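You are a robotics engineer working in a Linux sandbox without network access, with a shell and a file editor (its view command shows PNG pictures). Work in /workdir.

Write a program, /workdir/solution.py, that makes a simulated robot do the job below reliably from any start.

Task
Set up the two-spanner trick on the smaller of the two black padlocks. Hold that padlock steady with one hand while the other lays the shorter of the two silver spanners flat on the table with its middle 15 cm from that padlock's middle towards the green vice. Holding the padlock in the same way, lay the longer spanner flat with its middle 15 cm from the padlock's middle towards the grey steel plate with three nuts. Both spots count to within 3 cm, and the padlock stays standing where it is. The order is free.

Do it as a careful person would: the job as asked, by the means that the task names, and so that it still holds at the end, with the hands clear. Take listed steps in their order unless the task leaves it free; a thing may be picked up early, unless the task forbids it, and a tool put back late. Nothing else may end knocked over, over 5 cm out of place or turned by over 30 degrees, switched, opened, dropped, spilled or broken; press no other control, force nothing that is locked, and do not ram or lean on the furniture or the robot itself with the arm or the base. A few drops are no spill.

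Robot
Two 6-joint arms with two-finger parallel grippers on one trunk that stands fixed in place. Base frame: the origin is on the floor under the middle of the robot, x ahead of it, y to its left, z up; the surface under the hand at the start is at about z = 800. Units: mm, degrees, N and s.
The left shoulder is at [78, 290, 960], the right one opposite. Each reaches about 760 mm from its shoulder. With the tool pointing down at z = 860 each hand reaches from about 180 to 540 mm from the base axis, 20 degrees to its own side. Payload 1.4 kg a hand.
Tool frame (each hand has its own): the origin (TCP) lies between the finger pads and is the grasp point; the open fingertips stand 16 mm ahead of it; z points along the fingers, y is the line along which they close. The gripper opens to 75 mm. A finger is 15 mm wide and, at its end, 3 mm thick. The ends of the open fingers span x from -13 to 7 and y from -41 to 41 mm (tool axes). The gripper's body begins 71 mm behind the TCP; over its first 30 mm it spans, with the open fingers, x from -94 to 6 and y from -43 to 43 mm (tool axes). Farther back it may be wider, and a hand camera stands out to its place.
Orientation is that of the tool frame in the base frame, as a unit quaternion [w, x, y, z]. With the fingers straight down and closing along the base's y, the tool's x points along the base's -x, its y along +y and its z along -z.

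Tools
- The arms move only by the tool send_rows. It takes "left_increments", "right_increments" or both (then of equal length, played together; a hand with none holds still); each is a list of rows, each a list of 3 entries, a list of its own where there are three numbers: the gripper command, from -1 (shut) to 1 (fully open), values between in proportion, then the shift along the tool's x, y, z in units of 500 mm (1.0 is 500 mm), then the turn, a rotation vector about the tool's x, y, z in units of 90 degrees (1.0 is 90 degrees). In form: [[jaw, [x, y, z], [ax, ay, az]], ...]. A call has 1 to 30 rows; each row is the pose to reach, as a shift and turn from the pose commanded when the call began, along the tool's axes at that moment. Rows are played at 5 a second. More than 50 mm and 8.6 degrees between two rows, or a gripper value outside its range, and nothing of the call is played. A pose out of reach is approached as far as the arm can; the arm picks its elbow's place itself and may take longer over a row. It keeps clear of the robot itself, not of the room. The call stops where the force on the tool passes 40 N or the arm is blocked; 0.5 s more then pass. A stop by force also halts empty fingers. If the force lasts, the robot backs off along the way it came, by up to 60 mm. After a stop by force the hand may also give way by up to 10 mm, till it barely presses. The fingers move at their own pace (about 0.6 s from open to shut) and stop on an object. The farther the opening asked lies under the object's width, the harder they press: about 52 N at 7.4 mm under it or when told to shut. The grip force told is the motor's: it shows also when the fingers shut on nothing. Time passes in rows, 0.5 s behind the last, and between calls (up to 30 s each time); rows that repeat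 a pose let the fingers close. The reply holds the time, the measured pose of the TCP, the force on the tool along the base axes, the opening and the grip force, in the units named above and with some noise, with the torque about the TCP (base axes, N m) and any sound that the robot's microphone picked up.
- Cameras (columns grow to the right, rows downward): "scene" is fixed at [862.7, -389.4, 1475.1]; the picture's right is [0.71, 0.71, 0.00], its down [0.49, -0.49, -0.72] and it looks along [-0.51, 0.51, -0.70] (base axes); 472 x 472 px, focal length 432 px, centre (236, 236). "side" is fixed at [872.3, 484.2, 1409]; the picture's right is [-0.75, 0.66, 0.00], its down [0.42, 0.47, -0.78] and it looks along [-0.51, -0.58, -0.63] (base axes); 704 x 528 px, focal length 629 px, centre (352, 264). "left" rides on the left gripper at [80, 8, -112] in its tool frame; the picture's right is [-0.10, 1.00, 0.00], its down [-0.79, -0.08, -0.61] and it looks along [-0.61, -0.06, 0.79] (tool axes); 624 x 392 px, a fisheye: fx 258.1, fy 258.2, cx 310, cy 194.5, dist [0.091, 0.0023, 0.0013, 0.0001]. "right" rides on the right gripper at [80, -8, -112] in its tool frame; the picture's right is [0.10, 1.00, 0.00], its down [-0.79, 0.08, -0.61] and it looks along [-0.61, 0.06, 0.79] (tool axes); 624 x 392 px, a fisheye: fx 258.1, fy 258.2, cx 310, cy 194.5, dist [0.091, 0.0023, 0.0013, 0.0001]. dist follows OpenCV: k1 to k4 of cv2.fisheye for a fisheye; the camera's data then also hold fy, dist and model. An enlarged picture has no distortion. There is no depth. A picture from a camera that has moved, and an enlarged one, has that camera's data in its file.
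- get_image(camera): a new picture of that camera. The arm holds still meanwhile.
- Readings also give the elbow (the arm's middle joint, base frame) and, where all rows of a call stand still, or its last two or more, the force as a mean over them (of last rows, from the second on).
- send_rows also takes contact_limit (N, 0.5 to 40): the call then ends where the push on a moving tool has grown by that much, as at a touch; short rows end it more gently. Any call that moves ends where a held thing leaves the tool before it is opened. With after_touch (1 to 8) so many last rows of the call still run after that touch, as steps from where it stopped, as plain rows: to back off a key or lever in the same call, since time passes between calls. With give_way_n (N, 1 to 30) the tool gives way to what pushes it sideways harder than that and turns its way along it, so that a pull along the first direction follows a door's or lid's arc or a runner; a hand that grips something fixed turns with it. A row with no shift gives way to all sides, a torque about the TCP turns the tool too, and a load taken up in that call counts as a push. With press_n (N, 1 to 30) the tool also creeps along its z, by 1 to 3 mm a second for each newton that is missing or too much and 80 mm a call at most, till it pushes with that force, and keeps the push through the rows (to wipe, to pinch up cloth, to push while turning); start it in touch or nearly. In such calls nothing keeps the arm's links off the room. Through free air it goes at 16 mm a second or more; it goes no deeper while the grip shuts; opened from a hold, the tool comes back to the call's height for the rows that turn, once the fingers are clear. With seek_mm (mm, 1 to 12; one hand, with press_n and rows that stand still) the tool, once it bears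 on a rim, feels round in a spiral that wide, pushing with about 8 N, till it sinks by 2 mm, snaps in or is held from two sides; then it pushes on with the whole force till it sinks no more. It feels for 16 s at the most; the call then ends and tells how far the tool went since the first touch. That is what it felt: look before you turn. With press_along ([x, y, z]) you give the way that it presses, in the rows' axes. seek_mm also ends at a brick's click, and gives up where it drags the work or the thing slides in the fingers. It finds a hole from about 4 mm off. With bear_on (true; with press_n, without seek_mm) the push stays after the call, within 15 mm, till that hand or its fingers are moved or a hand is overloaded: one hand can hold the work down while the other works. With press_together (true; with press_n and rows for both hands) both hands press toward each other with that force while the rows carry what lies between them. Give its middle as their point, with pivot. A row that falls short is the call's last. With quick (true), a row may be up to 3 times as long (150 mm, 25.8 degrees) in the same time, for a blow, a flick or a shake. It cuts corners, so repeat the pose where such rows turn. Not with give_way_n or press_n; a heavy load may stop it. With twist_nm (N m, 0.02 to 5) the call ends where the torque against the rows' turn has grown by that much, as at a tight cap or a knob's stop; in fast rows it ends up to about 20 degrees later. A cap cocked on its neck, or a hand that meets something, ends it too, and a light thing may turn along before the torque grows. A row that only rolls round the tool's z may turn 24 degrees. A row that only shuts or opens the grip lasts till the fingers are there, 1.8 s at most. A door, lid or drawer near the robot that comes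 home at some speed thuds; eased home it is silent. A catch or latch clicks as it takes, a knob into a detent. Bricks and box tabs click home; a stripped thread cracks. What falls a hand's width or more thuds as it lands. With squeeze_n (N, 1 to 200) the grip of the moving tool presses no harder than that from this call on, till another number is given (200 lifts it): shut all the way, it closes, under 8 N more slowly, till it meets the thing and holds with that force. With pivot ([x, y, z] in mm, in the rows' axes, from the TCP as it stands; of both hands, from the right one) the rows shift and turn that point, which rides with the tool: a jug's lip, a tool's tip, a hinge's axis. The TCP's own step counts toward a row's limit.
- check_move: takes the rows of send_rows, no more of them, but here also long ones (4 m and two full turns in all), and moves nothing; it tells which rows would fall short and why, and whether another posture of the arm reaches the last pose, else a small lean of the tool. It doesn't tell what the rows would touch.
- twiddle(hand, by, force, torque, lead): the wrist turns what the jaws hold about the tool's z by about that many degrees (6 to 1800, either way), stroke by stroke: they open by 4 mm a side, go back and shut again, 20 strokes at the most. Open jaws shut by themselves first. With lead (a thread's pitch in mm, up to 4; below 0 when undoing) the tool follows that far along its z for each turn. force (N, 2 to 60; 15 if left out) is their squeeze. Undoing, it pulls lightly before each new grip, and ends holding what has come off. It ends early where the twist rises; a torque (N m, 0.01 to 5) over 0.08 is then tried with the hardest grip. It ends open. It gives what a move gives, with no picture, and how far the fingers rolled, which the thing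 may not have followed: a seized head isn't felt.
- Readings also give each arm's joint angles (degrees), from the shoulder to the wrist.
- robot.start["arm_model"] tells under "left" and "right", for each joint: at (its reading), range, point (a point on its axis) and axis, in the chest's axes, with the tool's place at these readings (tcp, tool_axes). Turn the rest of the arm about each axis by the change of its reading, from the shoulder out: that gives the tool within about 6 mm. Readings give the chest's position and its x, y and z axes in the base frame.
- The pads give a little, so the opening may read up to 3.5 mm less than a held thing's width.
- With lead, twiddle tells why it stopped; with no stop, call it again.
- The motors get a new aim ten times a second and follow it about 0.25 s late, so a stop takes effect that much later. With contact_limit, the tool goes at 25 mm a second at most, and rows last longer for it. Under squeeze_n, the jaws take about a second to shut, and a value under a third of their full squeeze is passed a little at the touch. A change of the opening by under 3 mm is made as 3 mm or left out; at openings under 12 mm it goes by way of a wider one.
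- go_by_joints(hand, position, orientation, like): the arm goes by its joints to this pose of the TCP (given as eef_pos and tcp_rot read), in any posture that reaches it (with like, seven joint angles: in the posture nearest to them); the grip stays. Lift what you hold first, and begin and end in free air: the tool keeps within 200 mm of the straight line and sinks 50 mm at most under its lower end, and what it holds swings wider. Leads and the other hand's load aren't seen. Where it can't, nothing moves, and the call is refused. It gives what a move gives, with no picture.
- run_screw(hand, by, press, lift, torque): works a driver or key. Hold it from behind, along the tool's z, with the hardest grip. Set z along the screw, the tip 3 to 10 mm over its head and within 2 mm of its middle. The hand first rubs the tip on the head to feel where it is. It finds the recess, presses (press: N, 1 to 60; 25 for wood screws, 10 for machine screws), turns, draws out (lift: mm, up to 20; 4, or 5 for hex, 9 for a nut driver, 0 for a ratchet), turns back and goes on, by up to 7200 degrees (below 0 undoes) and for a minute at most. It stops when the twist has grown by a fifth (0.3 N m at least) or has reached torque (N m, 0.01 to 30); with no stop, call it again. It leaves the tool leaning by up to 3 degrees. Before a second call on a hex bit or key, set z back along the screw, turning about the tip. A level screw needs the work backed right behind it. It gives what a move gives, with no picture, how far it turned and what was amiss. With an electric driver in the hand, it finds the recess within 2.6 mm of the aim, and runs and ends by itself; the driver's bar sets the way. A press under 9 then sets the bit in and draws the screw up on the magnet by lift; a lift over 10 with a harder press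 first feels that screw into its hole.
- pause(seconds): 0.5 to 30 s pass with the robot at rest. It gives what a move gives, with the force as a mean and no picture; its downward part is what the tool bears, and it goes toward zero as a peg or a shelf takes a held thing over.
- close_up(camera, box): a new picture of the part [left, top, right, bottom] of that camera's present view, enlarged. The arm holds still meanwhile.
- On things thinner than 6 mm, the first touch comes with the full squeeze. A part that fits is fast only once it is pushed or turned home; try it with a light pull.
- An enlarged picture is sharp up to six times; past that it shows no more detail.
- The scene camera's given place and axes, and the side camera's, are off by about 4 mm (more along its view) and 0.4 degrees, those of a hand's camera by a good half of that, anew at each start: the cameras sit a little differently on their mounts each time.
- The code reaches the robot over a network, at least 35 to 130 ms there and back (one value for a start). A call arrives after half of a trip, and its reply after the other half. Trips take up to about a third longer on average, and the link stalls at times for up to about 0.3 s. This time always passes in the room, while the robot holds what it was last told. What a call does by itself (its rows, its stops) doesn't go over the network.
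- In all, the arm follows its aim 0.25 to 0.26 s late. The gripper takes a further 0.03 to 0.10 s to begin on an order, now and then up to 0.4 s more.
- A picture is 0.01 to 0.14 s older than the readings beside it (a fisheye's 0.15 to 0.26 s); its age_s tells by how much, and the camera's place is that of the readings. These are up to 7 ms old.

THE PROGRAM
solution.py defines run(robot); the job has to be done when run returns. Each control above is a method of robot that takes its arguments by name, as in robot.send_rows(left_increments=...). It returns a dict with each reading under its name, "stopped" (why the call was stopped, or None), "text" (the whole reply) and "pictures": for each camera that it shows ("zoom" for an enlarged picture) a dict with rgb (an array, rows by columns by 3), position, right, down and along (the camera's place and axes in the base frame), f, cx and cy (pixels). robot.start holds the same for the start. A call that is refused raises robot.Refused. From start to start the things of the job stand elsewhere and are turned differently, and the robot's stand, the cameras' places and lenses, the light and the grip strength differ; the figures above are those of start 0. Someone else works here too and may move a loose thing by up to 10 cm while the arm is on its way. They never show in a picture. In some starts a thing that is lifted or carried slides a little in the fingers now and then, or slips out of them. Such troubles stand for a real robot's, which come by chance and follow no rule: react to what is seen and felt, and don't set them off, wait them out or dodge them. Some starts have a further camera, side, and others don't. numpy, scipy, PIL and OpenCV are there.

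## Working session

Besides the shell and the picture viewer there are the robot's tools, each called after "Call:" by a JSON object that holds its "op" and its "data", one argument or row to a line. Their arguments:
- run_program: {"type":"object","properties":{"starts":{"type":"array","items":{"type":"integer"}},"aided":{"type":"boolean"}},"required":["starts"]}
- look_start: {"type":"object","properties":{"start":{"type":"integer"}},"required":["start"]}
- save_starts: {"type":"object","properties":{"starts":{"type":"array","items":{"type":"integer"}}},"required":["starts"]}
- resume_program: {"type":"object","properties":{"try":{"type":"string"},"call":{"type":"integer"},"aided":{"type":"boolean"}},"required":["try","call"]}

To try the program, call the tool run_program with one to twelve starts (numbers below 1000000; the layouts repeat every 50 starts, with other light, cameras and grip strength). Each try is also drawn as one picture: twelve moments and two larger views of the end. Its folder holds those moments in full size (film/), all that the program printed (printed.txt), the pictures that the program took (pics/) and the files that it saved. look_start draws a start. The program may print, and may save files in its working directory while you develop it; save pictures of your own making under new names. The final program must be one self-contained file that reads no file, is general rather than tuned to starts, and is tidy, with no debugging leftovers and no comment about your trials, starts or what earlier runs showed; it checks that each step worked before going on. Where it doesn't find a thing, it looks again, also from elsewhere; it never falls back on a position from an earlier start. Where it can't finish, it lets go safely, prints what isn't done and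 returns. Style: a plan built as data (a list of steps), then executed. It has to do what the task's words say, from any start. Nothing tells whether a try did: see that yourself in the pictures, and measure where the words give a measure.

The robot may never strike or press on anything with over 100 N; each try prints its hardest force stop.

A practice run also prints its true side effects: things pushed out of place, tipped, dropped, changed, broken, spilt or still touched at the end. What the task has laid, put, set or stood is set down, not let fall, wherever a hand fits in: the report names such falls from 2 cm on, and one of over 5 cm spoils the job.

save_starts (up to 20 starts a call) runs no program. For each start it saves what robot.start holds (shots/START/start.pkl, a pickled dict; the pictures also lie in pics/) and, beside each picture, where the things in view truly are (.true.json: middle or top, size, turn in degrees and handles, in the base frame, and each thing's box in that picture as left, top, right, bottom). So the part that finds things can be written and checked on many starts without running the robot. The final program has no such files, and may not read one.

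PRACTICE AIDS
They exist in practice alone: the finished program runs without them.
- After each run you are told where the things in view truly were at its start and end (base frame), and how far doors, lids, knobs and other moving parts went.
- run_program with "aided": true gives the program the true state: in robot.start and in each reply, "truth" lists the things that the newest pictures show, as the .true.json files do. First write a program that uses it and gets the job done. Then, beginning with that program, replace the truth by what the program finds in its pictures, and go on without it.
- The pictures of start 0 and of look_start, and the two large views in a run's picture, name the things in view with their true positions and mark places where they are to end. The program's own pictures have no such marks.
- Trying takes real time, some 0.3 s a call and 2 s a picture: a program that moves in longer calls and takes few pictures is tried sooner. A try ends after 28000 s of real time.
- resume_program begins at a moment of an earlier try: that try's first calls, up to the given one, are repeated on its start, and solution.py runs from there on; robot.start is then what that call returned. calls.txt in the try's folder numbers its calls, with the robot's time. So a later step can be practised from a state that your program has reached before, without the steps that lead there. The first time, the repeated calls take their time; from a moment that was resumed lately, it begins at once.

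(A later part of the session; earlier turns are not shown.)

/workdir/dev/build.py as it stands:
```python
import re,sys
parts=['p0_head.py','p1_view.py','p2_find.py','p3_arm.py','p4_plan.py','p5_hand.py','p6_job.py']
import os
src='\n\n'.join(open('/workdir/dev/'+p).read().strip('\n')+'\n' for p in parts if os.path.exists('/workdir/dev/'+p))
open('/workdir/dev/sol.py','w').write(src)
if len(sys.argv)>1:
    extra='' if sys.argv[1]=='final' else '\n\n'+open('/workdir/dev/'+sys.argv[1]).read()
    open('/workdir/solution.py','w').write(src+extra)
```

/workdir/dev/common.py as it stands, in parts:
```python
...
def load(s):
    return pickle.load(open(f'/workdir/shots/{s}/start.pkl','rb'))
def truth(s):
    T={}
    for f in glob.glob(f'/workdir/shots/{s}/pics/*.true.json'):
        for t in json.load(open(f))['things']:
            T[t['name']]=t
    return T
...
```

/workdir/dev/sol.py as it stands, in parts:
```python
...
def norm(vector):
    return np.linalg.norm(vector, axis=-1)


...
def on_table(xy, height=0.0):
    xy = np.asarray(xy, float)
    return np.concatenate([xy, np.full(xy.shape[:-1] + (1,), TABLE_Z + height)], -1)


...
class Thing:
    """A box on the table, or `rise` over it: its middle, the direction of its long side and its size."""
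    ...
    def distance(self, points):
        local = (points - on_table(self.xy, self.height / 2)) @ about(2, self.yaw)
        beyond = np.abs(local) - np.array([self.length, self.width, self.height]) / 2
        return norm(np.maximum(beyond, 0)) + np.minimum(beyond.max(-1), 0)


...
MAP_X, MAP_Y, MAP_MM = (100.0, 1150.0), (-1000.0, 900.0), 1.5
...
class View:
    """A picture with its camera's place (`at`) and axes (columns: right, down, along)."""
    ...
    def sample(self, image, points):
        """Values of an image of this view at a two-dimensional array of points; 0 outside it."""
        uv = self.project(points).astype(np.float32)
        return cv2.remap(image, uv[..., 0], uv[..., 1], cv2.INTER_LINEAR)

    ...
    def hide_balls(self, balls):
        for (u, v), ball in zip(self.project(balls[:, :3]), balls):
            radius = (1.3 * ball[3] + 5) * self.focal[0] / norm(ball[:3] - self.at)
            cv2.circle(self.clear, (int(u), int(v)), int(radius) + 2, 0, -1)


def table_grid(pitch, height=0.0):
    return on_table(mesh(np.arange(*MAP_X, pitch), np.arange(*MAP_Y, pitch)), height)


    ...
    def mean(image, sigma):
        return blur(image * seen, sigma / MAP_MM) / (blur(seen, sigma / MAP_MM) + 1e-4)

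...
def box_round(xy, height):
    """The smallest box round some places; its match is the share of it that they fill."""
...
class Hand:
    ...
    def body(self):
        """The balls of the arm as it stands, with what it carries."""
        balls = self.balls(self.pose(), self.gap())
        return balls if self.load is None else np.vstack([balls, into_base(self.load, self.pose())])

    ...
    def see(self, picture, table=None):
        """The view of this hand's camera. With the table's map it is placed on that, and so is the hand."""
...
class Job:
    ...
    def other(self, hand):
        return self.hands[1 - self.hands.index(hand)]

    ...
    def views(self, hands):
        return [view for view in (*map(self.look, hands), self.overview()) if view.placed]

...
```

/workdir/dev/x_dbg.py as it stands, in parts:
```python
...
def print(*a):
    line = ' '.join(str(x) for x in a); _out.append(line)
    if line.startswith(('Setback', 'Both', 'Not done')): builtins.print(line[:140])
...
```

```bash
cd /workdir/dev && python3 build.py && time python3 t_clut.py $(ls ../runs | grep -E '^015' | head -12)
```

```text
105 ['[-142  942] 114 rim0.99', '[-127   -2] 158 rim0.95', '[ -94 -449] 238 rim0.98', '[-95 922] 155 rim0.95', '[-84  75] 24 rim0.98', '[  2 405] 51 rim0.99', '[ 13 980] 54 rim0.66', '[ 20 684] 51 rim0.91', '[ 20 748] 57 rim0.96', '[  52 -234] 31 rim0.97', '[ 161 -522] 130 rim0.97']
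200 ['[-296 -164] 48 rim0.90', '[-295 -123] 22 rim0.85', '[-108 -416] 151 rim0.62']
201 ['[-297  -85] 27 rim0.91', '[-100 -449] 230 rim0.99', '[ -75 1040] 26 rim0.83', '[  0 391] 57 rim0.99', '[  49 -242] 28 rim0.95', '[ 147 -532] 103 rim0.98']
203 ['[-322 -179] 147 rim0.91', '[-301  165] 125 rim0.94', '[ -92 -453] 237 rim0.99', '[  6 399] 59 rim0.97', '[ 129 -685] 225 rim0.98', '[  58 -243] 40 rim0.99', '[ 174 -525] 151 rim0.98']
204 ['[-390  368] 48 rim0.84', '[-389  454] 24 rim0.81', '[-335  -40] 144 rim0.91', '[ -95 -453] 238 rim0.67', '[-18 394] 30 rim0.76']
209 ['[-342  -22] 146 rim0.95', '[-323  330] 30 rim0.86', '[-323  368] 40 rim0.89', '[-110 -448] 238 rim0.99', '[-125  897] 104 rim0.97', '[-13 398] 58 rim0.98', '[ 105 -678] 221 rim0.98', '[ 15 679] 41 rim0.93', '[  40 -242] 27 rim0.96', '[ 137 -510] 134 rim0.97']
210 ['[-295  -79] 148 rim0.94', '[-255  145] 45 rim0.90', '[-104 -457] 241 rim0.99', '[-124  893] 112 rim0.99', '[ -6 399] 59 rim0.97', '[ 117 -693] 225 rim0.98', '[  46 -246] 40 rim0.97', '[ 157 -527] 151 rim0.99']
211 ['[-269 -152] 21 rim0.87', '[-147  929] 106 rim0.95', '[-100 -451] 232 rim0.99', '[-102  928] 22 rim0.73', '[ -5 398] 62 rim0.98', '[ 20 680] 34 rim0.93', '[  49 -244] 38 rim0.98', '[ 159 -524] 145 rim0.98']
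213 ['[-302 -153] 27 rim0.92', '[-298 -283] 48 rim0.94', '[-102 -350] 66 rim0.64', '[ -96 -527] 88 rim0.62', '[-42 983] 84 rim0.98']
214 ['[-182  -88] 69 rim0.94', '[-104 -453] 240 rim0.99', '[-10 397] 33 rim0.86', '[ 27 682] 57 rim0.92', '[ 16 406] 21 rim0.80', '[  48 -246] 35 rim0.97', '[ 145 -529] 127 rim0.98']
240 ['[-384  134] 45 rim0.89', '[-353  -72] 75 rim0.92', '[-150  935] 127 rim0.99', '[ -96 -444] 241 rim0.99', '[ -2 401] 62 rim0.97', '[ 15 680] 51 rim0.90', '[  52 -237] 43 rim0.98', '[ 163 -514] 147 rim0.98']
243 ['[-366  156] 81 rim0.90', '[-265 -129] 63 rim0.91', '[-266  -80] 21 rim0.84', '[-264  -37] 46 rim0.91', '[ -98 -524] 84 rim0.60']
real	0m52.774s
user	0m52.063s
sys	0m3.044s
```

```bash
cd /workdir/dev && grep -h "clutter" ../runs/01[345]*/dbg.txt | head -40 | cut -c1-420; cat x_dbg.py
```

```text
[13s #15] survey {'vice': '(628,697 y0 200x200 m0.78)', 'plate': '(620,-488 y-90 247x78 m0.97)', 'short spanner': '(439,75 y89 180x36 m0.93)', 'long spanner': '(385,-144 y89 205x41 m0.94)', 'padlock': '(501,41 y-89 38x15 m1.00)'} clutter ['(762,-279 y-87 45x18 m0.99)']
[108s #74] survey {'vice': '(628,697 y0 200x200 m0.78)', 'plate': '(620,-488 y-90 247x78 m0.97)', 'short spanner': '(528,187 y-86 179x36 m0.94)', 'long spanner': '(385,-144 y89 205x41 m0.94)', 'padlock': '(500,43 y-89 38x15 m1.00)'} clutter ['(272,-13 y-90 33x21 m0.94)', '(762,-279 y-87 45x18 m0.99)']
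[256s #173] survey {'vice': '(628,697 y0 200x200 m0.78)', 'plate': '(621,-488 y-90 248x76 m0.98)', 'short spanner': '(528,187 y-86 179x36 m0.94)', 'long spanner': '(537,-107 y84 206x41 m0.96)', 'padlock': '(501,45 y-89 38x15 m0.95)'} clutter ['(763,-280 y-87 45x18 m0.99)']
[53s #29] survey {'vice': '(582,567 y0 200x200 m1.00)', 'plate': '(569,-593 y-90 247x76 m1.00)', 'short spanner': '(538,202 y89 177x35 m0.91)', 'long spanner': '(316,-186 y89 205x41 m0.95)', 'padlock': '(485,-71 y-90 38x15 m1.00)'} clutter ['(529,828 y-90 153x24 m0.78)', '(574,773 y-90 48x36 m0.70)', '(672,251 y24 70x42 m0.73)', '(724,-397 y-63 52x30 m0.67)', '(710,-385 y-87 45x18 m0.98)']
[141s #92] survey {'vice': '(582,567 y0 200x200 m1.00)', 'plate': '(569,-593 y-90 247x76 m1.00)', 'short spanner': '(510,76 y90 177x35 m0.89)', 'long spanner': '(316,-186 y89 205x41 m0.95)', 'padlock': '(486,-69 y-89 38x15 m1.00)'} clutter ['(535,694 y87 88x39 m0.72)', '(659,248 y-90 48x46 m0.70)', '(710,-385 y-87 45x18 m0.98)']
[280s #167] survey {'vice': '(582,567 y0 200x200 m1.00)', 'plate': '(569,-593 y-90 247x76 m1.00)', 'short spanner': '(508,76 y89 178x36 m0.93)', 'long spanner': '(511,-217 y84 206x41 m0.95)', 'padlock': '(486,-70 y-89 38x15 m0.99)'} clutter ['(529,828 y-90 153x24 m0.82)', '(575,793 y-90 52x38 m0.62)', '(671,250 y29 69x42 m0.74)', '(724,-398 y-54 55x30 m0.66)', '(711,-385 y-87 45x18 m0.98)']
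[44s #26] survey {'vice': '(621,560 y0 200x200 m0.97)', 'plate': '(618,-585 y-90 244x79 m0.99)', 'short spanner': '(314,65 y89 176x35 m0.94)', 'long spanner': '(406,-404 y89 204x41 m0.96)', 'padlock': '(612,-98 y-89 38x15 m0.99)'} clutter ['(718,246 y27 77x45 m0.71)', '(775,-389 y-70 47x30 m0.62)', '(759,-380 y-87 44x17 m0.98)']
[130s #84] survey {'vice': '(621,560 y0 200x200 m0.97)', 'plate': '(618,-585 y-90 244x79 m0.99)', 'short spanner': '(616,53 y-45 180x36 m0.94)', 'long spanner': '(406,-404 y89 204x41 m0.95)', 'padlock': '(611,-98 y-90 38x15 m0.99)'} clutter ['(701,243 y-90 44x40 m0.72)', '(760,-380 y-88 44x17 m0.97)']
[239s #145] survey {'vice': '(621,560 y0 200x200 m0.97)', 'plate': '(618,-585 y-90 244x79 m0.99)', 'short spanner': '(616,53 y-45 180x36 m0.94)', 'long spanner': '(615,-247 y-31 207x41 m0.93)', 'padlock': '(609,-96 y-90 38x15 m0.99)'} clutter ['(561,678 y70 67x31 m0.54)', '(701,244 y-90 39x38 m0.77)', '(760,-381 y-88 44x17 m0.97)']
[58s #31] survey {'vice': '(568,570 y0 200x200 m1.00)', 'plate': '(560,-603 y-90 250x80 m0.99)', 'short spanner': '(336,40 y89 181x36 m0.94)', 'long spanner': '(261,-357 y89 208x42 m0.95)', 'padlock': '(556,-224 y90 39x15 m0.98)'} clutter ['(521,832 y-90 146x26 m0.81)', '(613,880 y85 52x28 m0.67)', '(658,251 y13 73x45 m0.71)', '(715,-404 y-56 55x31 m0.65)', '(704,-396 y-87 46x18 m0.97)']
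[163s #104] survey {'vice': '(568,570 y0 200x200 m1.00)', 'plate': '(560,-603 y-90 250x80 m0.99)', 'short spanner': '(560,-71 y-38 181x36 m0.95)', 'long spanner': '(261,-357 y89 208x42 m0.95)', 'padlock': '(554,-221 y-90 38x15 m0.98)'} clutter ['(643,249 y0 48x44 m0.73)', '(702,-393 y-87 45x18 m0.97)']
[274s #161] survey {'vice': '(568,570 y0 200x200 m1.00)', 'plate': '(560,-603 y-90 250x80 m0.99)', 'short spanner': '(560,-71 y-38 181x36 m0.96)', 'long spanner': '(555,-363 y-48 199x40 m0.73)', 'padlock': '(551,-220 y-90 38x15 m0.98)'} clutter ['(702,-393 y-87 45x18 m0.97)']
[78s #44] survey {'vice': '(562,704 y0 200x200 m1.00)', 'plate': '(523,-486 y-90 247x78 m0.99)', 'short spanner': '(209,202 y89 178x36 m0.76)', 'long spanner': '(307,-218 y89 205x41 m0.97)', 'padlock': '(414,-142 y90 38x15 m0.98)'} clutter ['(501,854 y-90 102x26 m0.85)', '(553,845 y-90 120x75 m0.35)', '(622,362 y23 71x44 m0.72)', '(749,-727 y0 236x183 m0.92)', '(775,-559 y-9 142x92 m0.70)', '(665,-277 y-87 45x18 m0.9
[177s #112] survey {'vice': '(562,704 y0 200x200 m1.00)', 'plate': '(523,-486 y-90 247x78 m0.99)', 'short spanner': '(440,6 y83 180x36 m0.95)', 'long spanner': '(307,-218 y89 205x41 m0.97)', 'padlock': '(415,-143 y90 38x15 m0.98)'} clutter ['(622,362 y14 77x46 m0.70)', '(665,-277 y-87 45x18 m0.98)']
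[279s #172] survey {'vice': '(562,704 y0 200x200 m1.00)', 'plate': '(523,-486 y-90 247x78 m0.99)', 'short spanner': '(440,6 y83 180x36 m0.95)', 'long spanner': '(459,-289 y35 207x41 m0.96)', 'padlock': '(415,-142 y90 38x15 m0.97)'} clutter ['(622,361 y27 76x46 m0.71)', '(664,-276 y-86 45x18 m0.98)']
[52s #31] survey {'vice': '(621,648 y0 200x200 m1.00)', 'plate': '(576,-539 y-90 247x79 m0.99)', 'short spanner': '(541,332 y89 180x36 m0.90)', 'long spanner': '(544,-105 y89 206x41 m0.92)', 'padlock': '(584,-24 y-89 38x15 m1.00)'} clutter ['(533,841 y89 128x25 m0.80)', '(677,305 y22 64x46 m0.78)', '(690,881 y0 69x48 m0.59)', '(726,-335 y-90 40x32 m0.71)', '(718,-332 y-87 45x18 m0.98)']
[127s #73] survey {'vice': '(621,648 y0 200x200 m1.00)', 'plate': '(576,-539 y-90 247x79 m0.99)', 'short spanner': '(541,332 y89 180x36 m0.90)', 'long spanner': '(544,-105 y89 206x41 m0.92)', 'padlock': '(584,-24 y-89 38x15 m1.00)'} clutter ['(532,841 y89 128x26 m0.79)', '(578,823 y89 164x39 m0.72)', '(624,888 y-90 34x24 m0.82)', '(678,304 y18 63x46 m0.79)', '(729,-335 y-73 38x27 m0.66)', '(719,-331 y-87 45x18 m0.98)
[208s #121] survey {'vice': '(621,648 y0 200x200 m1.00)', 'plate': '(576,-539 y-90 247x79 m0.99)', 'short spanner': '(541,332 y89 180x36 m0.90)', 'long spanner': '(544,-105 y89 206x41 m0.92)', 'padlock': '(584,-24 y-89 38x15 m1.00)'} clutter ['(531,842 y-90 126x25 m0.89)', '(578,813 y89 185x40 m0.66)', '(678,304 y14 63x46 m0.78)', '(718,-332 y-87 45x18 m0.98)']
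[289s #168] survey {'vice': '(621,648 y0 200x200 m1.00)', 'plate': '(576,-539 y-90 247x79 m0.99)', 'short spanner': '(541,332 y89 180x36 m0.90)', 'long spanner': '(544,-105 y89 206x41 m0.92)', 'padlock': '(583,-24 y-89 38x15 m1.00)'} clutter ['(531,841 y-90 128x26 m0.86)', '(577,810 y-90 190x39 m0.68)', '(624,886 y-85 39x25 m0.79)', '(678,304 y22 64x45 m0.77)', '(727,-336 y-90 36x30 m0.68)', '(718,-331 y-87 45x18 m0.
[370s #215] survey {'vice': '(621,648 y0 200x200 m1.00)', 'plate': '(576,-539 y-90 247x79 m0.99)', 'short spanner': '(541,332 y89 180x36 m0.91)', 'long spanner': '(544,-105 y89 206x41 m0.92)', 'padlock': '(584,-24 y-89 38x15 m1.00)'} clutter ['(531,841 y-90 128x26 m0.81)', '(577,808 y-90 194x39 m0.71)', '(678,304 y18 64x47 m0.77)', '(728,-335 y-90 40x28 m0.70)', '(718,-331 y-87 45x18 m0.98)']
[438s #257] survey {'vice': '(621,648 y0 200x200 m1.00)', 'plate': '(576,-539 y-90 247x79 m0.99)', 'short spanner': '(541,332 y89 179x36 m0.91)', 'long spanner': '(544,-105 y89 205x41 m0.92)', 'padlock': '(584,-24 y-90 38x15 m1.00)'} clutter ['(531,842 y-90 126x26 m0.85)', '(577,810 y-90 190x39 m0.65)', '(678,305 y0 60x48 m0.76)', '(718,-331 y-87 45x18 m0.98)']
[556s #335] survey {'vice': '(621,648 y0 200x200 m1.00)', 'plate': '(576,-539 y-90 247x79 m0.99)', 'short spanner': '(592,125 y-60 181x36 m0.92)', 'long spanner': '(544,-105 y89 206x41 m0.92)', 'padlock': '(583,-23 y-89 38x15 m1.00)'} clutter ['(532,842 y89 126x27 m0.80)', '(578,816 y89 177x40 m0.67)', '(678,304 y23 64x46 m0.75)', '(690,882 y0 64x46 m0.62)', '(728,-335 y-90 38x28 m0.74)', '(718,-331 y-87 45x18 m0.98)
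[647s #386] survey {'vice': '(621,648 y0 200x200 m1.00)', 'plate': '(576,-539 y-90 247x79 m0.99)', 'short spanner': '(592,125 y-60 181x36 m0.92)', 'long spanner': '(544,-105 y89 206x41 m0.92)', 'padlock': '(583,-23 y-89 38x15 m1.00)'} clutter ['(532,841 y-90 128x27 m0.84)', '(578,821 y89 168x40 m0.72)', '(678,303 y30 64x44 m0.77)', '(690,882 y0 62x45 m0.65)', '(728,-334 y-70 41x26 m0.58)', '(718,-331 y-87 45x18 m0.98
[712s #425] survey {'vice': '(621,648 y0 200x200 m1.00)', 'plate': '(576,-539 y-90 247x79 m0.99)', 'short spanner': '(592,125 y-60 181x36 m0.92)', 'long spanner': '(544,-104 y89 206x41 m0.92)', 'padlock': '(583,-23 y-90 38x15 m1.00)'} clutter ['(532,841 y-90 127x27 m0.88)', '(577,816 y89 179x36 m0.67)', '(678,304 y27 64x46 m0.75)', '(718,-332 y-87 45x18 m0.98)']
[13s #14] survey {'vice': '(611,707 y0 200x200 m0.82)', 'plate': '(556,-496 y-90 246x78 m0.98)', 'short spanner': '(460,204 y89 178x36 m0.91)', 'long spanner': '(338,-156 y88 206x41 m0.94)', 'padlock': '(448,-126 y89 38x15 m1.00)'} clutter ['(647,346 y-90 38x34 m0.78)', '(700,-288 y-88 45x18 m0.98)']
[128s #78] survey {'vice': '(611,705 y0 200x200 m0.84)', 'plate': '(555,-493 y-90 246x76 m0.98)', 'short spanner': '(481,24 y87 180x36 m0.93)', 'long spanner': '(338,-157 y88 205x41 m0.94)', 'padlock': '(448,-126 y89 38x15 m1.00)'} clutter ['(656,347 y14 64x45 m0.70)', '(700,-288 y-88 45x18 m0.98)']
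[248s #150] survey {'vice': '(611,705 y0 200x200 m0.84)', 'plate': '(555,-493 y-90 246x76 m0.98)', 'short spanner': '(482,24 y87 180x36 m0.92)', 'long spanner': '(491,-269 y30 207x41 m0.96)', 'padlock': '(448,-126 y89 38x15 m1.00)'} clutter ['(656,350 y0 60x45 m0.72)', '(702,-290 y-88 45x18 m0.99)']
[50s #28] survey {'vice': '(683,635 y0 200x200 m0.88)', 'plate': '(623,-585 y-90 244x76 m0.98)', 'short spanner': '(349,13 y89 176x35 m0.94)', 'long spanner': '(471,-409 y89 202x40 m0.94)', 'padlock': '(579,-204 y90 38x15 m1.00)'} clutter ['(278,-338 y-90 81x28 m0.75)', '(438,661 y-90 52x28 m0.72)', '(678,772 y0 45x24 m0.81)', '(725,252 y14 72x43 m0.73)', '(777,-392 y-56 52x31 m0.67)', '(763,-379 y-88 44x18 m0.98)']
[137s #85] survey {'vice': '(684,636 y0 200x200 m0.91)', 'plate': '(621,-584 y-90 236x70 m0.99)', 'short spanner': '(600,-57 y-37 176x35 m0.94)', 'long spanner': '(471,-409 y89 203x41 m0.94)', 'padlock': '(577,-206 y90 38x15 m1.00)'} clutter ['(278,-345 y-90 68x28 m0.79)', '(764,-379 y-88 44x18 m0.98)']
[234s #149] survey {'vice': '(682,631 y0 200x200 m0.95)', 'plate': '(621,-583 y-90 234x70 m0.99)', 'short spanner': '(593,-59 y-36 176x35 m0.95)', 'long spanner': '(471,-409 y89 203x41 m0.95)', 'padlock': '(577,-207 y90 38x15 m1.00)'} clutter ['(278,-350 y-90 64x28 m0.84)', '(764,-379 y-88 44x18 m0.98)']
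[340s #204] survey {'vice': '(683,634 y0 200x200 m0.98)', 'plate': '(621,-583 y-90 234x70 m0.99)', 'short spanner': '(593,-59 y-36 176x35 m0.95)', 'long spanner': '(592,-353 y-45 202x40 m0.91)', 'padlock': '(574,-207 y-88 38x15 m0.99)'} clutter ['(764,-379 y-87 44x18 m0.99)']
[59s #29] survey {'vice': '(611,581 y0 200x200 m1.00)', 'plate': '(572,-584 y-90 243x78 m0.98)', 'short spanner': '(374,-84 y89 174x35 m0.93)', 'long spanner': '(324,-470 y89 200x40 m0.96)', 'padlock': '(461,-288 y90 37x15 m0.97)'} clutter ['(312,-822 y-90 46x21 m0.86)', '(527,828 y-90 153x26 m0.83)', '(618,854 y-84 77x38 m0.73)', '(671,242 y18 70x44 m0.75)', '(728,-394 y-90 39x32 m0.72)', '(711,-380 y-87 44x17 m0.98
[150s #90] survey {'vice': '(611,581 y0 200x200 m1.00)', 'plate': '(572,-584 y-90 243x78 m0.98)', 'short spanner': '(488,-139 y-54 176x35 m0.93)', 'long spanner': '(324,-470 y89 201x40 m0.96)', 'padlock': '(462,-288 y90 37x15 m0.97)'} clutter ['(669,241 y23 82x44 m0.69)', '(711,-380 y-87 44x17 m0.98)']
[297s #159] survey {'vice': '(611,581 y0 200x200 m1.00)', 'plate': '(572,-584 y-90 243x78 m0.98)', 'short spanner': '(488,-139 y-54 176x35 m0.92)', 'long spanner': '(514,-425 y-3 204x41 m0.94)', 'padlock': '(462,-292 y83 37x15 m0.99)'} clutter ['(670,242 y30 82x45 m0.69)', '(712,-381 y-87 44x17 m0.98)']
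[50s #29] survey {'vice': '(629,594 y0 200x200 m1.00)', 'plate': '(572,-590 y-90 247x78 m0.98)', 'short spanner': '(436,208 y88 177x35 m0.95)', 'long spanner': '(442,-278 y88 205x41 m0.96)', 'padlock': '(558,-274 y90 37x15 m0.99)'} clutter ['(540,795 y88 95x22 m0.75)', '(541,881 y-90 48x21 m0.83)', '(584,802 y-90 148x40 m0.75)', '(588,886 y0 39x38 m0.81)', '(682,247 y27 69x44 m0.72)', '(732,-398 y-60 44x25 m0.70)', '
[136s #86] survey {'vice': '(629,594 y0 200x200 m1.00)', 'plate': '(572,-590 y-90 247x78 m0.98)', 'short spanner': '(572,-125 y-43 174x35 m0.92)', 'long spanner': '(443,-278 y88 203x41 m0.90)', 'padlock': '(558,-272 y-90 37x15 m0.99)'} clutter ['(564,723 y72 161x57 m0.59)', '(676,246 y9 67x43 m0.71)', '(715,-385 y-88 44x18 m0.98)']
[282s #162] survey {'vice': '(629,594 y0 200x200 m1.00)', 'plate': '(572,-590 y-90 247x78 m0.98)', 'short spanner': '(572,-125 y-43 174x35 m0.92)', 'long spanner': '(564,-419 y32 204x41 m0.92)', 'padlock': '(558,-271 y89 37x15 m0.99)'} clutter ['(540,822 y89 152x23 m0.78)', '(586,803 y88 169x44 m0.70)', '(683,247 y13 70x42 m0.73)', '(731,-397 y-52 48x24 m0.72)', '(714,-385 y-87 44x17 m0.98)']
[92s #55] survey {'vice': '(612,571 y0 200x200 m1.00)', 'plate': '(580,-584 y-90 238x75 m0.98)', 'short spanner': '(391,133 y89 178x36 m0.93)', 'long spanner': '(374,-340 y89 199x40 m0.95)', 'padlock': '(451,69 y-89 37x15 m0.99)'} clutter ['(580,880 y-56 35x24 m0.66)', '(678,240 y24 71x44 m0.73)', '(735,-394 y-63 34x21 m0.70)', '(719,-380 y-87 44x17 m0.98)']
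[186s #118] survey {'vice': '(612,571 y0 200x200 m1.00)', 'plate': '(580,-584 y-90 238x75 m0.98)', 'short spanner': '(497,211 y72 175x35 m0.86)', 'long spanner': '(374,-339 y89 199x40 m0.95)', 'padlock': '(451,68 y-89 37x15 m0.99)'} clutter ['(661,234 y-90 39x33 m0.68)', '(720,-380 y-87 44x17 m0.97)']
[286s #178] survey {'vice': '(612,571 y0 200x200 m1.00)', 'plate': '(580,-584 y-90 238x75 m0.98)', 'short spanner': '(497,211 y72 175x35 m0.85)', 'long spanner': '(484,-78 y87 201x40 m0.90)', 'padlock': '(452,70 y-89 37x15 m0.99)'} clutter ['(679,241 y22 75x45 m0.72)', '(721,-380 y-87 44x17 m0.97)']
import pickle, time
np.set_printoptions(precision=1, suppress=True, linewidth=200)
class Spy:
    def __init__(s, robot):
        s.r = robot; s.start = robot.start; s.Refused = robot.Refused; s.log = [('start', {}, robot.start)]
    def __getattr__(s, name):
        def call(**kw):
            out = getattr(s.r, name)(**kw); s.log.append((name, kw, out)); return out
        return call
    def save(s): pickle.dump(s.log, open('log.pkl', 'wb'))

import builtins
_out = []
def print(*a):
    line = ' '.join(str(x) for x in a); _out.append(line)
    if line.startswith(('Setback', 'Both', 'Not done')): builtins.print(line[:140])
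def _short(t): return f"({t.xy[0]:.0f},{t.xy[1]:.0f} y{t.yaw:.0f} {t.length:.0f}x{t.width:.0f} m{t.match:.2f})"
def _wrap(cls, name, after):
    f = getattr(cls, name)
    def g(self, *a, **k):
        out = f(self, *a, **k); after(self, out, *a); return out
    g.__name__ = name; setattr(cls, name, g)
_T = lambda j: f"[{j.readings['time_s']:.0f}s #{len(j.robot.log)-1}]"
_wrap(Job, 'survey', lambda j, o: print(_T(j), 'survey', {k: _short(v) for k, v in j.things.items()}, 'clutter', [_short(c) for c in j.clutter if c.xy[0] < 800]))
_wrap(Job, 'look', lambda j, v, h, *a: print(_T(j), '   look', h.name, v.placed, turn_of(h.slant), h.shift, 'at', h.pose()))
_wrap(Job, 'approach', lambda j, o, h, n, p: print(_T(j), '  approach', h.name, np.array(o).round(1).tolist()))
_wrap(Job, 'sight_padlock', lambda j, o, h, *a: print(_T(j), f'    sight padlock {o:.1f}', _short(j.things['padlock']), h.shift))
_wrap(Job, 'sight_spanner', lambda j, o, h, n: print(_T(j), f'    sight {n} {o:.1f}', _short(j.things[n]), 'spot', j.spot(n)))
_wrap(Job, 'find_again', lambda j, o, h, n: print(_T(j), '  find again', _short(j.things[n])))
_wrap(Job, 'plan', lambda j, o: print(_T(j), 'plan', [s[0].__name__ + ':' + s[1].name[0] for s in o]))
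for _n in ('hold', 'take', 'carry', 'release', 'lay'):
    _wrap(Job, _n, lambda j, o, h, *a, n=_n: print(_T(j), n, h.name, h.pose(), 'gap', h.gap(), j.readings[h.name + '_gripper_force']))
_wrap(Hand, 'settle', lambda h, o, p: print(f'      settle {h.name}', h.pose() - p))
_mp = measure_padlock
def measure_padlock(view, xy):
    f = fit_padlock(view, Thing(xy, 0.0, *PADLOCK_SIZE), "yaw", "length"); print('    zoom', view.camera, xy, _short(f), f'{f.length:.1f}', view.rgb.shape)
    return f if f.match > 0.9 and 0.9 < f.length / PADLOCK_SIZE[0] < 1.35 else None
_run = run
def run(robot):
    robot = Spy(robot)
    try: _run(robot)
    finally:
        robot.save()
        for i, (n, kw, r) in enumerate(robot.log):
            for l in r.get('text', '').split('\n'):
                if i and l and not l.startswith(('left_', 'right_', 'chest', 'time', 'taken', 'stops so')) and 'of its own' not in l and 'joints allow' not in l: print('NOTE', i, l[:170])
        open('dbg.txt', 'w').write('\n'.join(_out) + '\n')
```

```bash
cd /workdir/dev && cat > t_clut2.py <<'E'
from common import *
from sol import *
import sys,os
class R: 
    def __init__(s,d): s.start=d
for run in sys.argv[1:]:
    s=int(run.split('start')[1]); T=truth(s%50); tb=np.array(T['wooden table top']['top'][:2])
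    log=pickle.load(open(f'../runs/{run}/log.pkl','rb')); j=Job(R(log[0][2])); views=[]
    n=int([l for l in open(f'../runs/{run}/dbg.txt') if ' survey ' in l][0].split('#')[1].split(']')[0])
    for name,kw,r in log[1:n+1]:
        if name!='close_up': j.readings.update(r)
        if name=='get_image':
            c=kw['camera']
            if c=='scene':
                v=View(r['pictures'][c]); [v.hide_balls(h.body()) for h in j.hands]
            else:
                h=j.hands[c=='right']; v=h.see(r['pictures'][c],j.table); v.hide_balls(j.other(h).body())
            if v.placed: views.append(v)
    os.makedirs('views',exist_ok=True)
    pickle.dump((tb,T,views),open(f'views/{run}.pkl','wb'))
E
(python3 t_clut2.py $(ls ../runs | grep -E '^01[34]') & python3 t_clut2.py $(ls ../runs | grep -E '^015') ; wait); ls views | wc -l; du -sh views
```

```text
28
1.1G	views
```

```bash
cd /workdir/dev && cat > t_clut3.py <<'E'
from common import *
from sol import *
import sys,glob
ims=[]
for f in sorted(glob.glob('views/*.pkl')):
    tb,T,views=pickle.load(open(f,'rb'))
    points = table_grid(MAP_MM)
    seen = [view.sample(view.clear, points) > 0.99 for view in views]
    bare = np.any([sight & (view.sample(view.woody, points) > 0.5) for view, sight in zip(views, seen)], 0)
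    lit = np.any([sight & (view.sample(view.wood, points) > 0.5) for view, sight in zip(views, seen)], 0)
    n=np.sum(seen,0)
    row=(lit&(n>0)).sum(1)/((n>0).sum(1)+1)
    xs=points[:,0,0]-tb[0]
    o=[]
    for least in (1,):
        other = cv2.morphologyEx(((n >= least) & ~bare).astype(np.uint8), cv2.MORPH_OPEN, np.ones((5, 5), np.uint8))
        labels, _ = ndimage.label(other)
        for k, part in enumerate(ndimage.find_objects(labels), 1):
            part = tuple(slice(max(span.start - 8, 0), span.stop + 8) for span in part)
            blob = labels[part] == k
            rim = cv2.dilate(blob.astype(np.uint8), np.ones((15, 15), np.uint8)) > blob
            box = box_round(points[part][blob][:, :2], 65.0)
            d=box.xy-tb
            if bare[part][rim].mean()>0.6 and 20<box.length<350 and (d[0]<-410 or norm(d-[-13,392])<50): o.append(f'{d.round().astype(int)} {box.length:.0f}x{box.width:.0f} rim{bare[part][rim].mean():.2f} lit{lit[part][rim].mean():.2f} n{n[part][blob].mean():.1f}')
    print(f[6:-4],len(views),o,'rows',' '.join('%.2f'%row[np.searchsorted(xs,x)] for x in (-470,-440,-425,-405,-380,-300)),flush=True)
E
python3 t_clut3.py
```

```text
013_start68 3 ['[  2 422] 92x50 rim0.99 lit0.99 n1.0'] rows 0.25 0.99 0.98 0.97 0.95 0.87
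013_start75 6 ['[ -3 401] 58x30 rim0.98 lit0.78 n4.1'] rows 0.00 0.67 0.93 0.92 0.90 0.85
013_start82 6 ['[-411  216] 123x10 rim0.92 lit0.90 n4.0', '[ -7 396] 65x33 rim0.98 lit0.87 n3.0'] rows 0.13 0.85 0.89 0.86 0.86 0.85
013_start96 6 ['[-418 -209] 160x21 rim0.97 lit0.94 n3.0', '[-17 401] 57x36 rim0.98 lit0.78 n3.2'] rows 0.00 0.94 0.91 0.89 0.89 0.86
014_start102 9 ['[-417  256] 126x12 rim0.92 lit0.92 n4.0', '[-417 -395] 21x9 rim0.61 lit0.61 n1.0', '[ -4 412] 57x31 rim0.99 lit0.85 n6.0'] rows 0.00 0.10 0.98 0.99 0.93 0.83
014_start105 6 ['[  2 405] 52x34 rim0.99 lit0.78 n5.1'] rows 0.00 0.09 0.87 0.87 0.87 0.88
014_start106 3 ['[  0 414] 86x50 rim0.98 lit0.87 n1.2'] rows 0.00 1.00 1.00 1.00 1.00 0.92
014_start107 6 ['[-447 -188] 69x16 rim0.81 lit0.57 n3.0', '[  0 402] 60x31 rim0.99 lit0.84 n3.0'] rows 0.11 0.80 0.90 0.89 0.85 0.86
014_start108 6 ['[ -4 392] 58x32 rim0.98 lit0.83 n3.9'] rows 0.00 0.08 0.78 0.79 0.89 0.79
014_start112 6 ['[  7 397] 58x32 rim0.98 lit0.80 n3.2'] rows 0.00 0.06 0.74 0.94 0.92 0.88
014_start116 12 ['[  3 391] 57x30 rim0.99 lit0.85 n8.1'] rows 0.00 0.14 0.75 0.92 0.90 0.79
014_start117 6 ['[-29 391] 34x26 rim0.88 lit0.63 n5.0'] rows 0.10 0.89 0.88 0.87 0.86 0.85
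014_start119 6 ['[ -6 419] 60x32 rim0.97 lit0.81 n4.0'] rows 0.00 1.00 1.00 0.98 0.85 0.90
014_start121 3 ['[-22 403] 39x38 rim0.99 lit0.92 n2.0'] rows 0.00 0.71 0.95 0.93 0.92 0.85
014_start131 3 ['[-11 408] 51x48 rim0.98 lit0.84 n2.0'] rows 0.15 0.94 0.92 0.91 0.88 0.86
014_start134 3 ['[-458  462] 41x31 rim0.91 lit0.45 n2.0', '[-13 403] 48x42 rim0.98 lit0.67 n2.0'] rows 0.09 0.66 0.87 0.87 0.87 0.86
015_start105 6 ['[  2 405] 51x33 rim0.99 lit0.75 n5.1'] rows 0.00 0.09 0.87 0.87 0.87 0.88
015_start200 3 ['[  0 396] 90x51 rim0.99 lit0.99 n1.0'] rows 0.08 0.77 0.89 0.88 0.89 0.82
015_start201 6 ['[  0 391] 57x32 rim0.99 lit0.81 n3.1'] rows 0.00 0.17 0.93 0.93 0.91 0.80
015_start203 6 ['[  6 399] 59x33 rim0.97 lit0.76 n3.6'] rows 0.00 0.00 0.70 0.91 0.89 0.78
015_start204 3 ['[  7 409] 88x47 rim0.99 lit0.85 n1.2'] rows 0.00 0.13 0.98 0.95 0.92 0.88
015_start209 6 ['[-13 398] 58x34 rim0.98 lit0.81 n4.2'] rows 0.00 0.86 1.00 1.00 1.00 0.95
015_start210 6 ['[ -6 399] 59x32 rim0.97 lit0.83 n4.0'] rows 0.00 0.71 0.87 0.89 0.89 0.85
015_start211 6 ['[ -5 398] 62x33 rim0.98 lit0.82 n3.0'] rows 0.00 0.09 0.96 0.95 0.93 0.87
015_start213 3 ['[ -4 414] 97x51 rim0.99 lit0.97 n1.0'] rows 0.09 0.94 0.93 0.91 0.90 0.79
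015_start214 6 ['[-10 397] 33x32 rim0.86 lit0.50 n6.0', '[ 16 406] 21x21 rim0.80 lit0.66 n4.0'] rows 0.00 0.03 0.81 0.86 0.87 0.89
015_start240 6 ['[ -2 401] 62x35 rim0.97 lit0.84 n3.2'] rows 0.00 0.13 0.98 0.96 0.89 0.89
015_start243 3 ['[  1 412] 97x51 rim0.99 lit0.97 n1.0'] rows 0.07 0.92 0.93 0.92 0.89 0.85
```

```bash
cd /workdir/dev && cat > t_clut4.py <<'E'
from common import *
from sol import *
import sys,glob
def find_clutter2(views, known, least):
    points = table_grid(MAP_MM)
    seen = [view.sample(view.clear, points) > 0.99 for view in views]
    bare, lit = (np.any([sight & (view.sample(getattr(view, kind), points) > 0.5) for view, sight in zip(views, seen)], 0) for kind in ("woody", "wood"))
    n = np.sum(seen, 0)
    edge = points[np.argmax(lit.sum(1) > 0.6 * np.maximum((n > 0).sum(1), 300)), 0, 0]
    other = cv2.morphologyEx(((n >= least) & ~bare).astype(np.uint8), cv2.MORPH_OPEN, np.ones((5, 5), np.uint8))
    labels, _ = ndimage.label(other)
    found = []
    for k, part in enumerate(ndimage.find_objects(labels), 1):
        part = tuple(slice(max(span.start - 8, 0), span.stop + 8) for span in part)
        blob = labels[part] == k
        rim = cv2.dilate(blob.astype(np.uint8), np.ones((15, 15), np.uint8)) > blob
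        box = box_round(points[part][blob][:, :2], 65.0)
        if box.xy[0] > edge + 25 and bare[part][rim].mean() > 0.6 and 20 < box.length < 350 and all(thing.distance(on_table(box.xy, 4)) > 8 for thing in known):
            found.append(box)
    return found, edge
for f in sorted(glob.glob('views/*.pkl')):
    tb,T,views=pickle.load(open(f,'rb'))
    known=[Thing(np.array(t['centre'][:2]),t['yaw'],*t['size']) for k,t in T.items() if 'spanner' in k or k=='small padlock']
    known+=[Thing(tb+[-55,705],0,200,200,140),Thing(tb+[-105,-440],90,247,78,30)]
    out=[]
    for least in (1,2):
        fo,edge=find_clutter2(views,known,least)
        out.append([f'{(b.xy-tb).round().astype(int)} {b.length:.0f}x{b.width:.0f}' for b in fo if b.xy[0]-tb[0]<100 and abs(b.xy[1]-tb[1])<600 and norm(b.xy-tb-[45,-240])>40 and norm(b.xy-tb-[0,400])>40])
    print(f[6:-4],len(views),'edge %.0f'%(edge-tb[0]),out,flush=True)
E
python3 t_clut4.py
```

```text
013_start68 3 edge -446 [[], []]
013_start75 6 edge -440 [[], []]
013_start82 6 edge -442 [[], []]
013_start96 6 edge -456 [[], []]
014_start102 9 edge -436 [[], []]
014_start105 6 edge -432 [[], []]
014_start106 3 edge -448 [[], []]
014_start107 6 edge -439 [[], []]
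014_start108 6 edge -431 [[], []]
014_start112 6 edge -426 [[], []]
014_start116 12 edge -425 [[], []]
014_start117 6 edge -458 [['[  61 -295] 39x19'], ['[  61 -295] 39x19']]
014_start119 6 edge -446 [[], []]
014_start121 3 edge -440 [[], []]
014_start131 3 edge -444 [['[  77 -278] 109x23'], []]
014_start134 3 edge -439 [['[  79 -273] 123x27'], []]
015_start105 6 edge -432 [[], []]
015_start200 3 edge -442 [[], []]
015_start201 6 edge -430 [[], []]
015_start203 6 edge -426 [[], []]
015_start204 3 edge -436 [['[  72 -274] 117x28'], []]
015_start209 6 edge -440 [[], []]
015_start210 6 edge -440 [[], []]
015_start211 6 edge -437 [[], []]
015_start213 3 edge -446 [[], []]
015_start214 6 edge -432 [[], []]
015_start240 6 edge -436 [[], []]
015_start243 3 edge -440 [['[ 100 -312] 29x11'], []]
```

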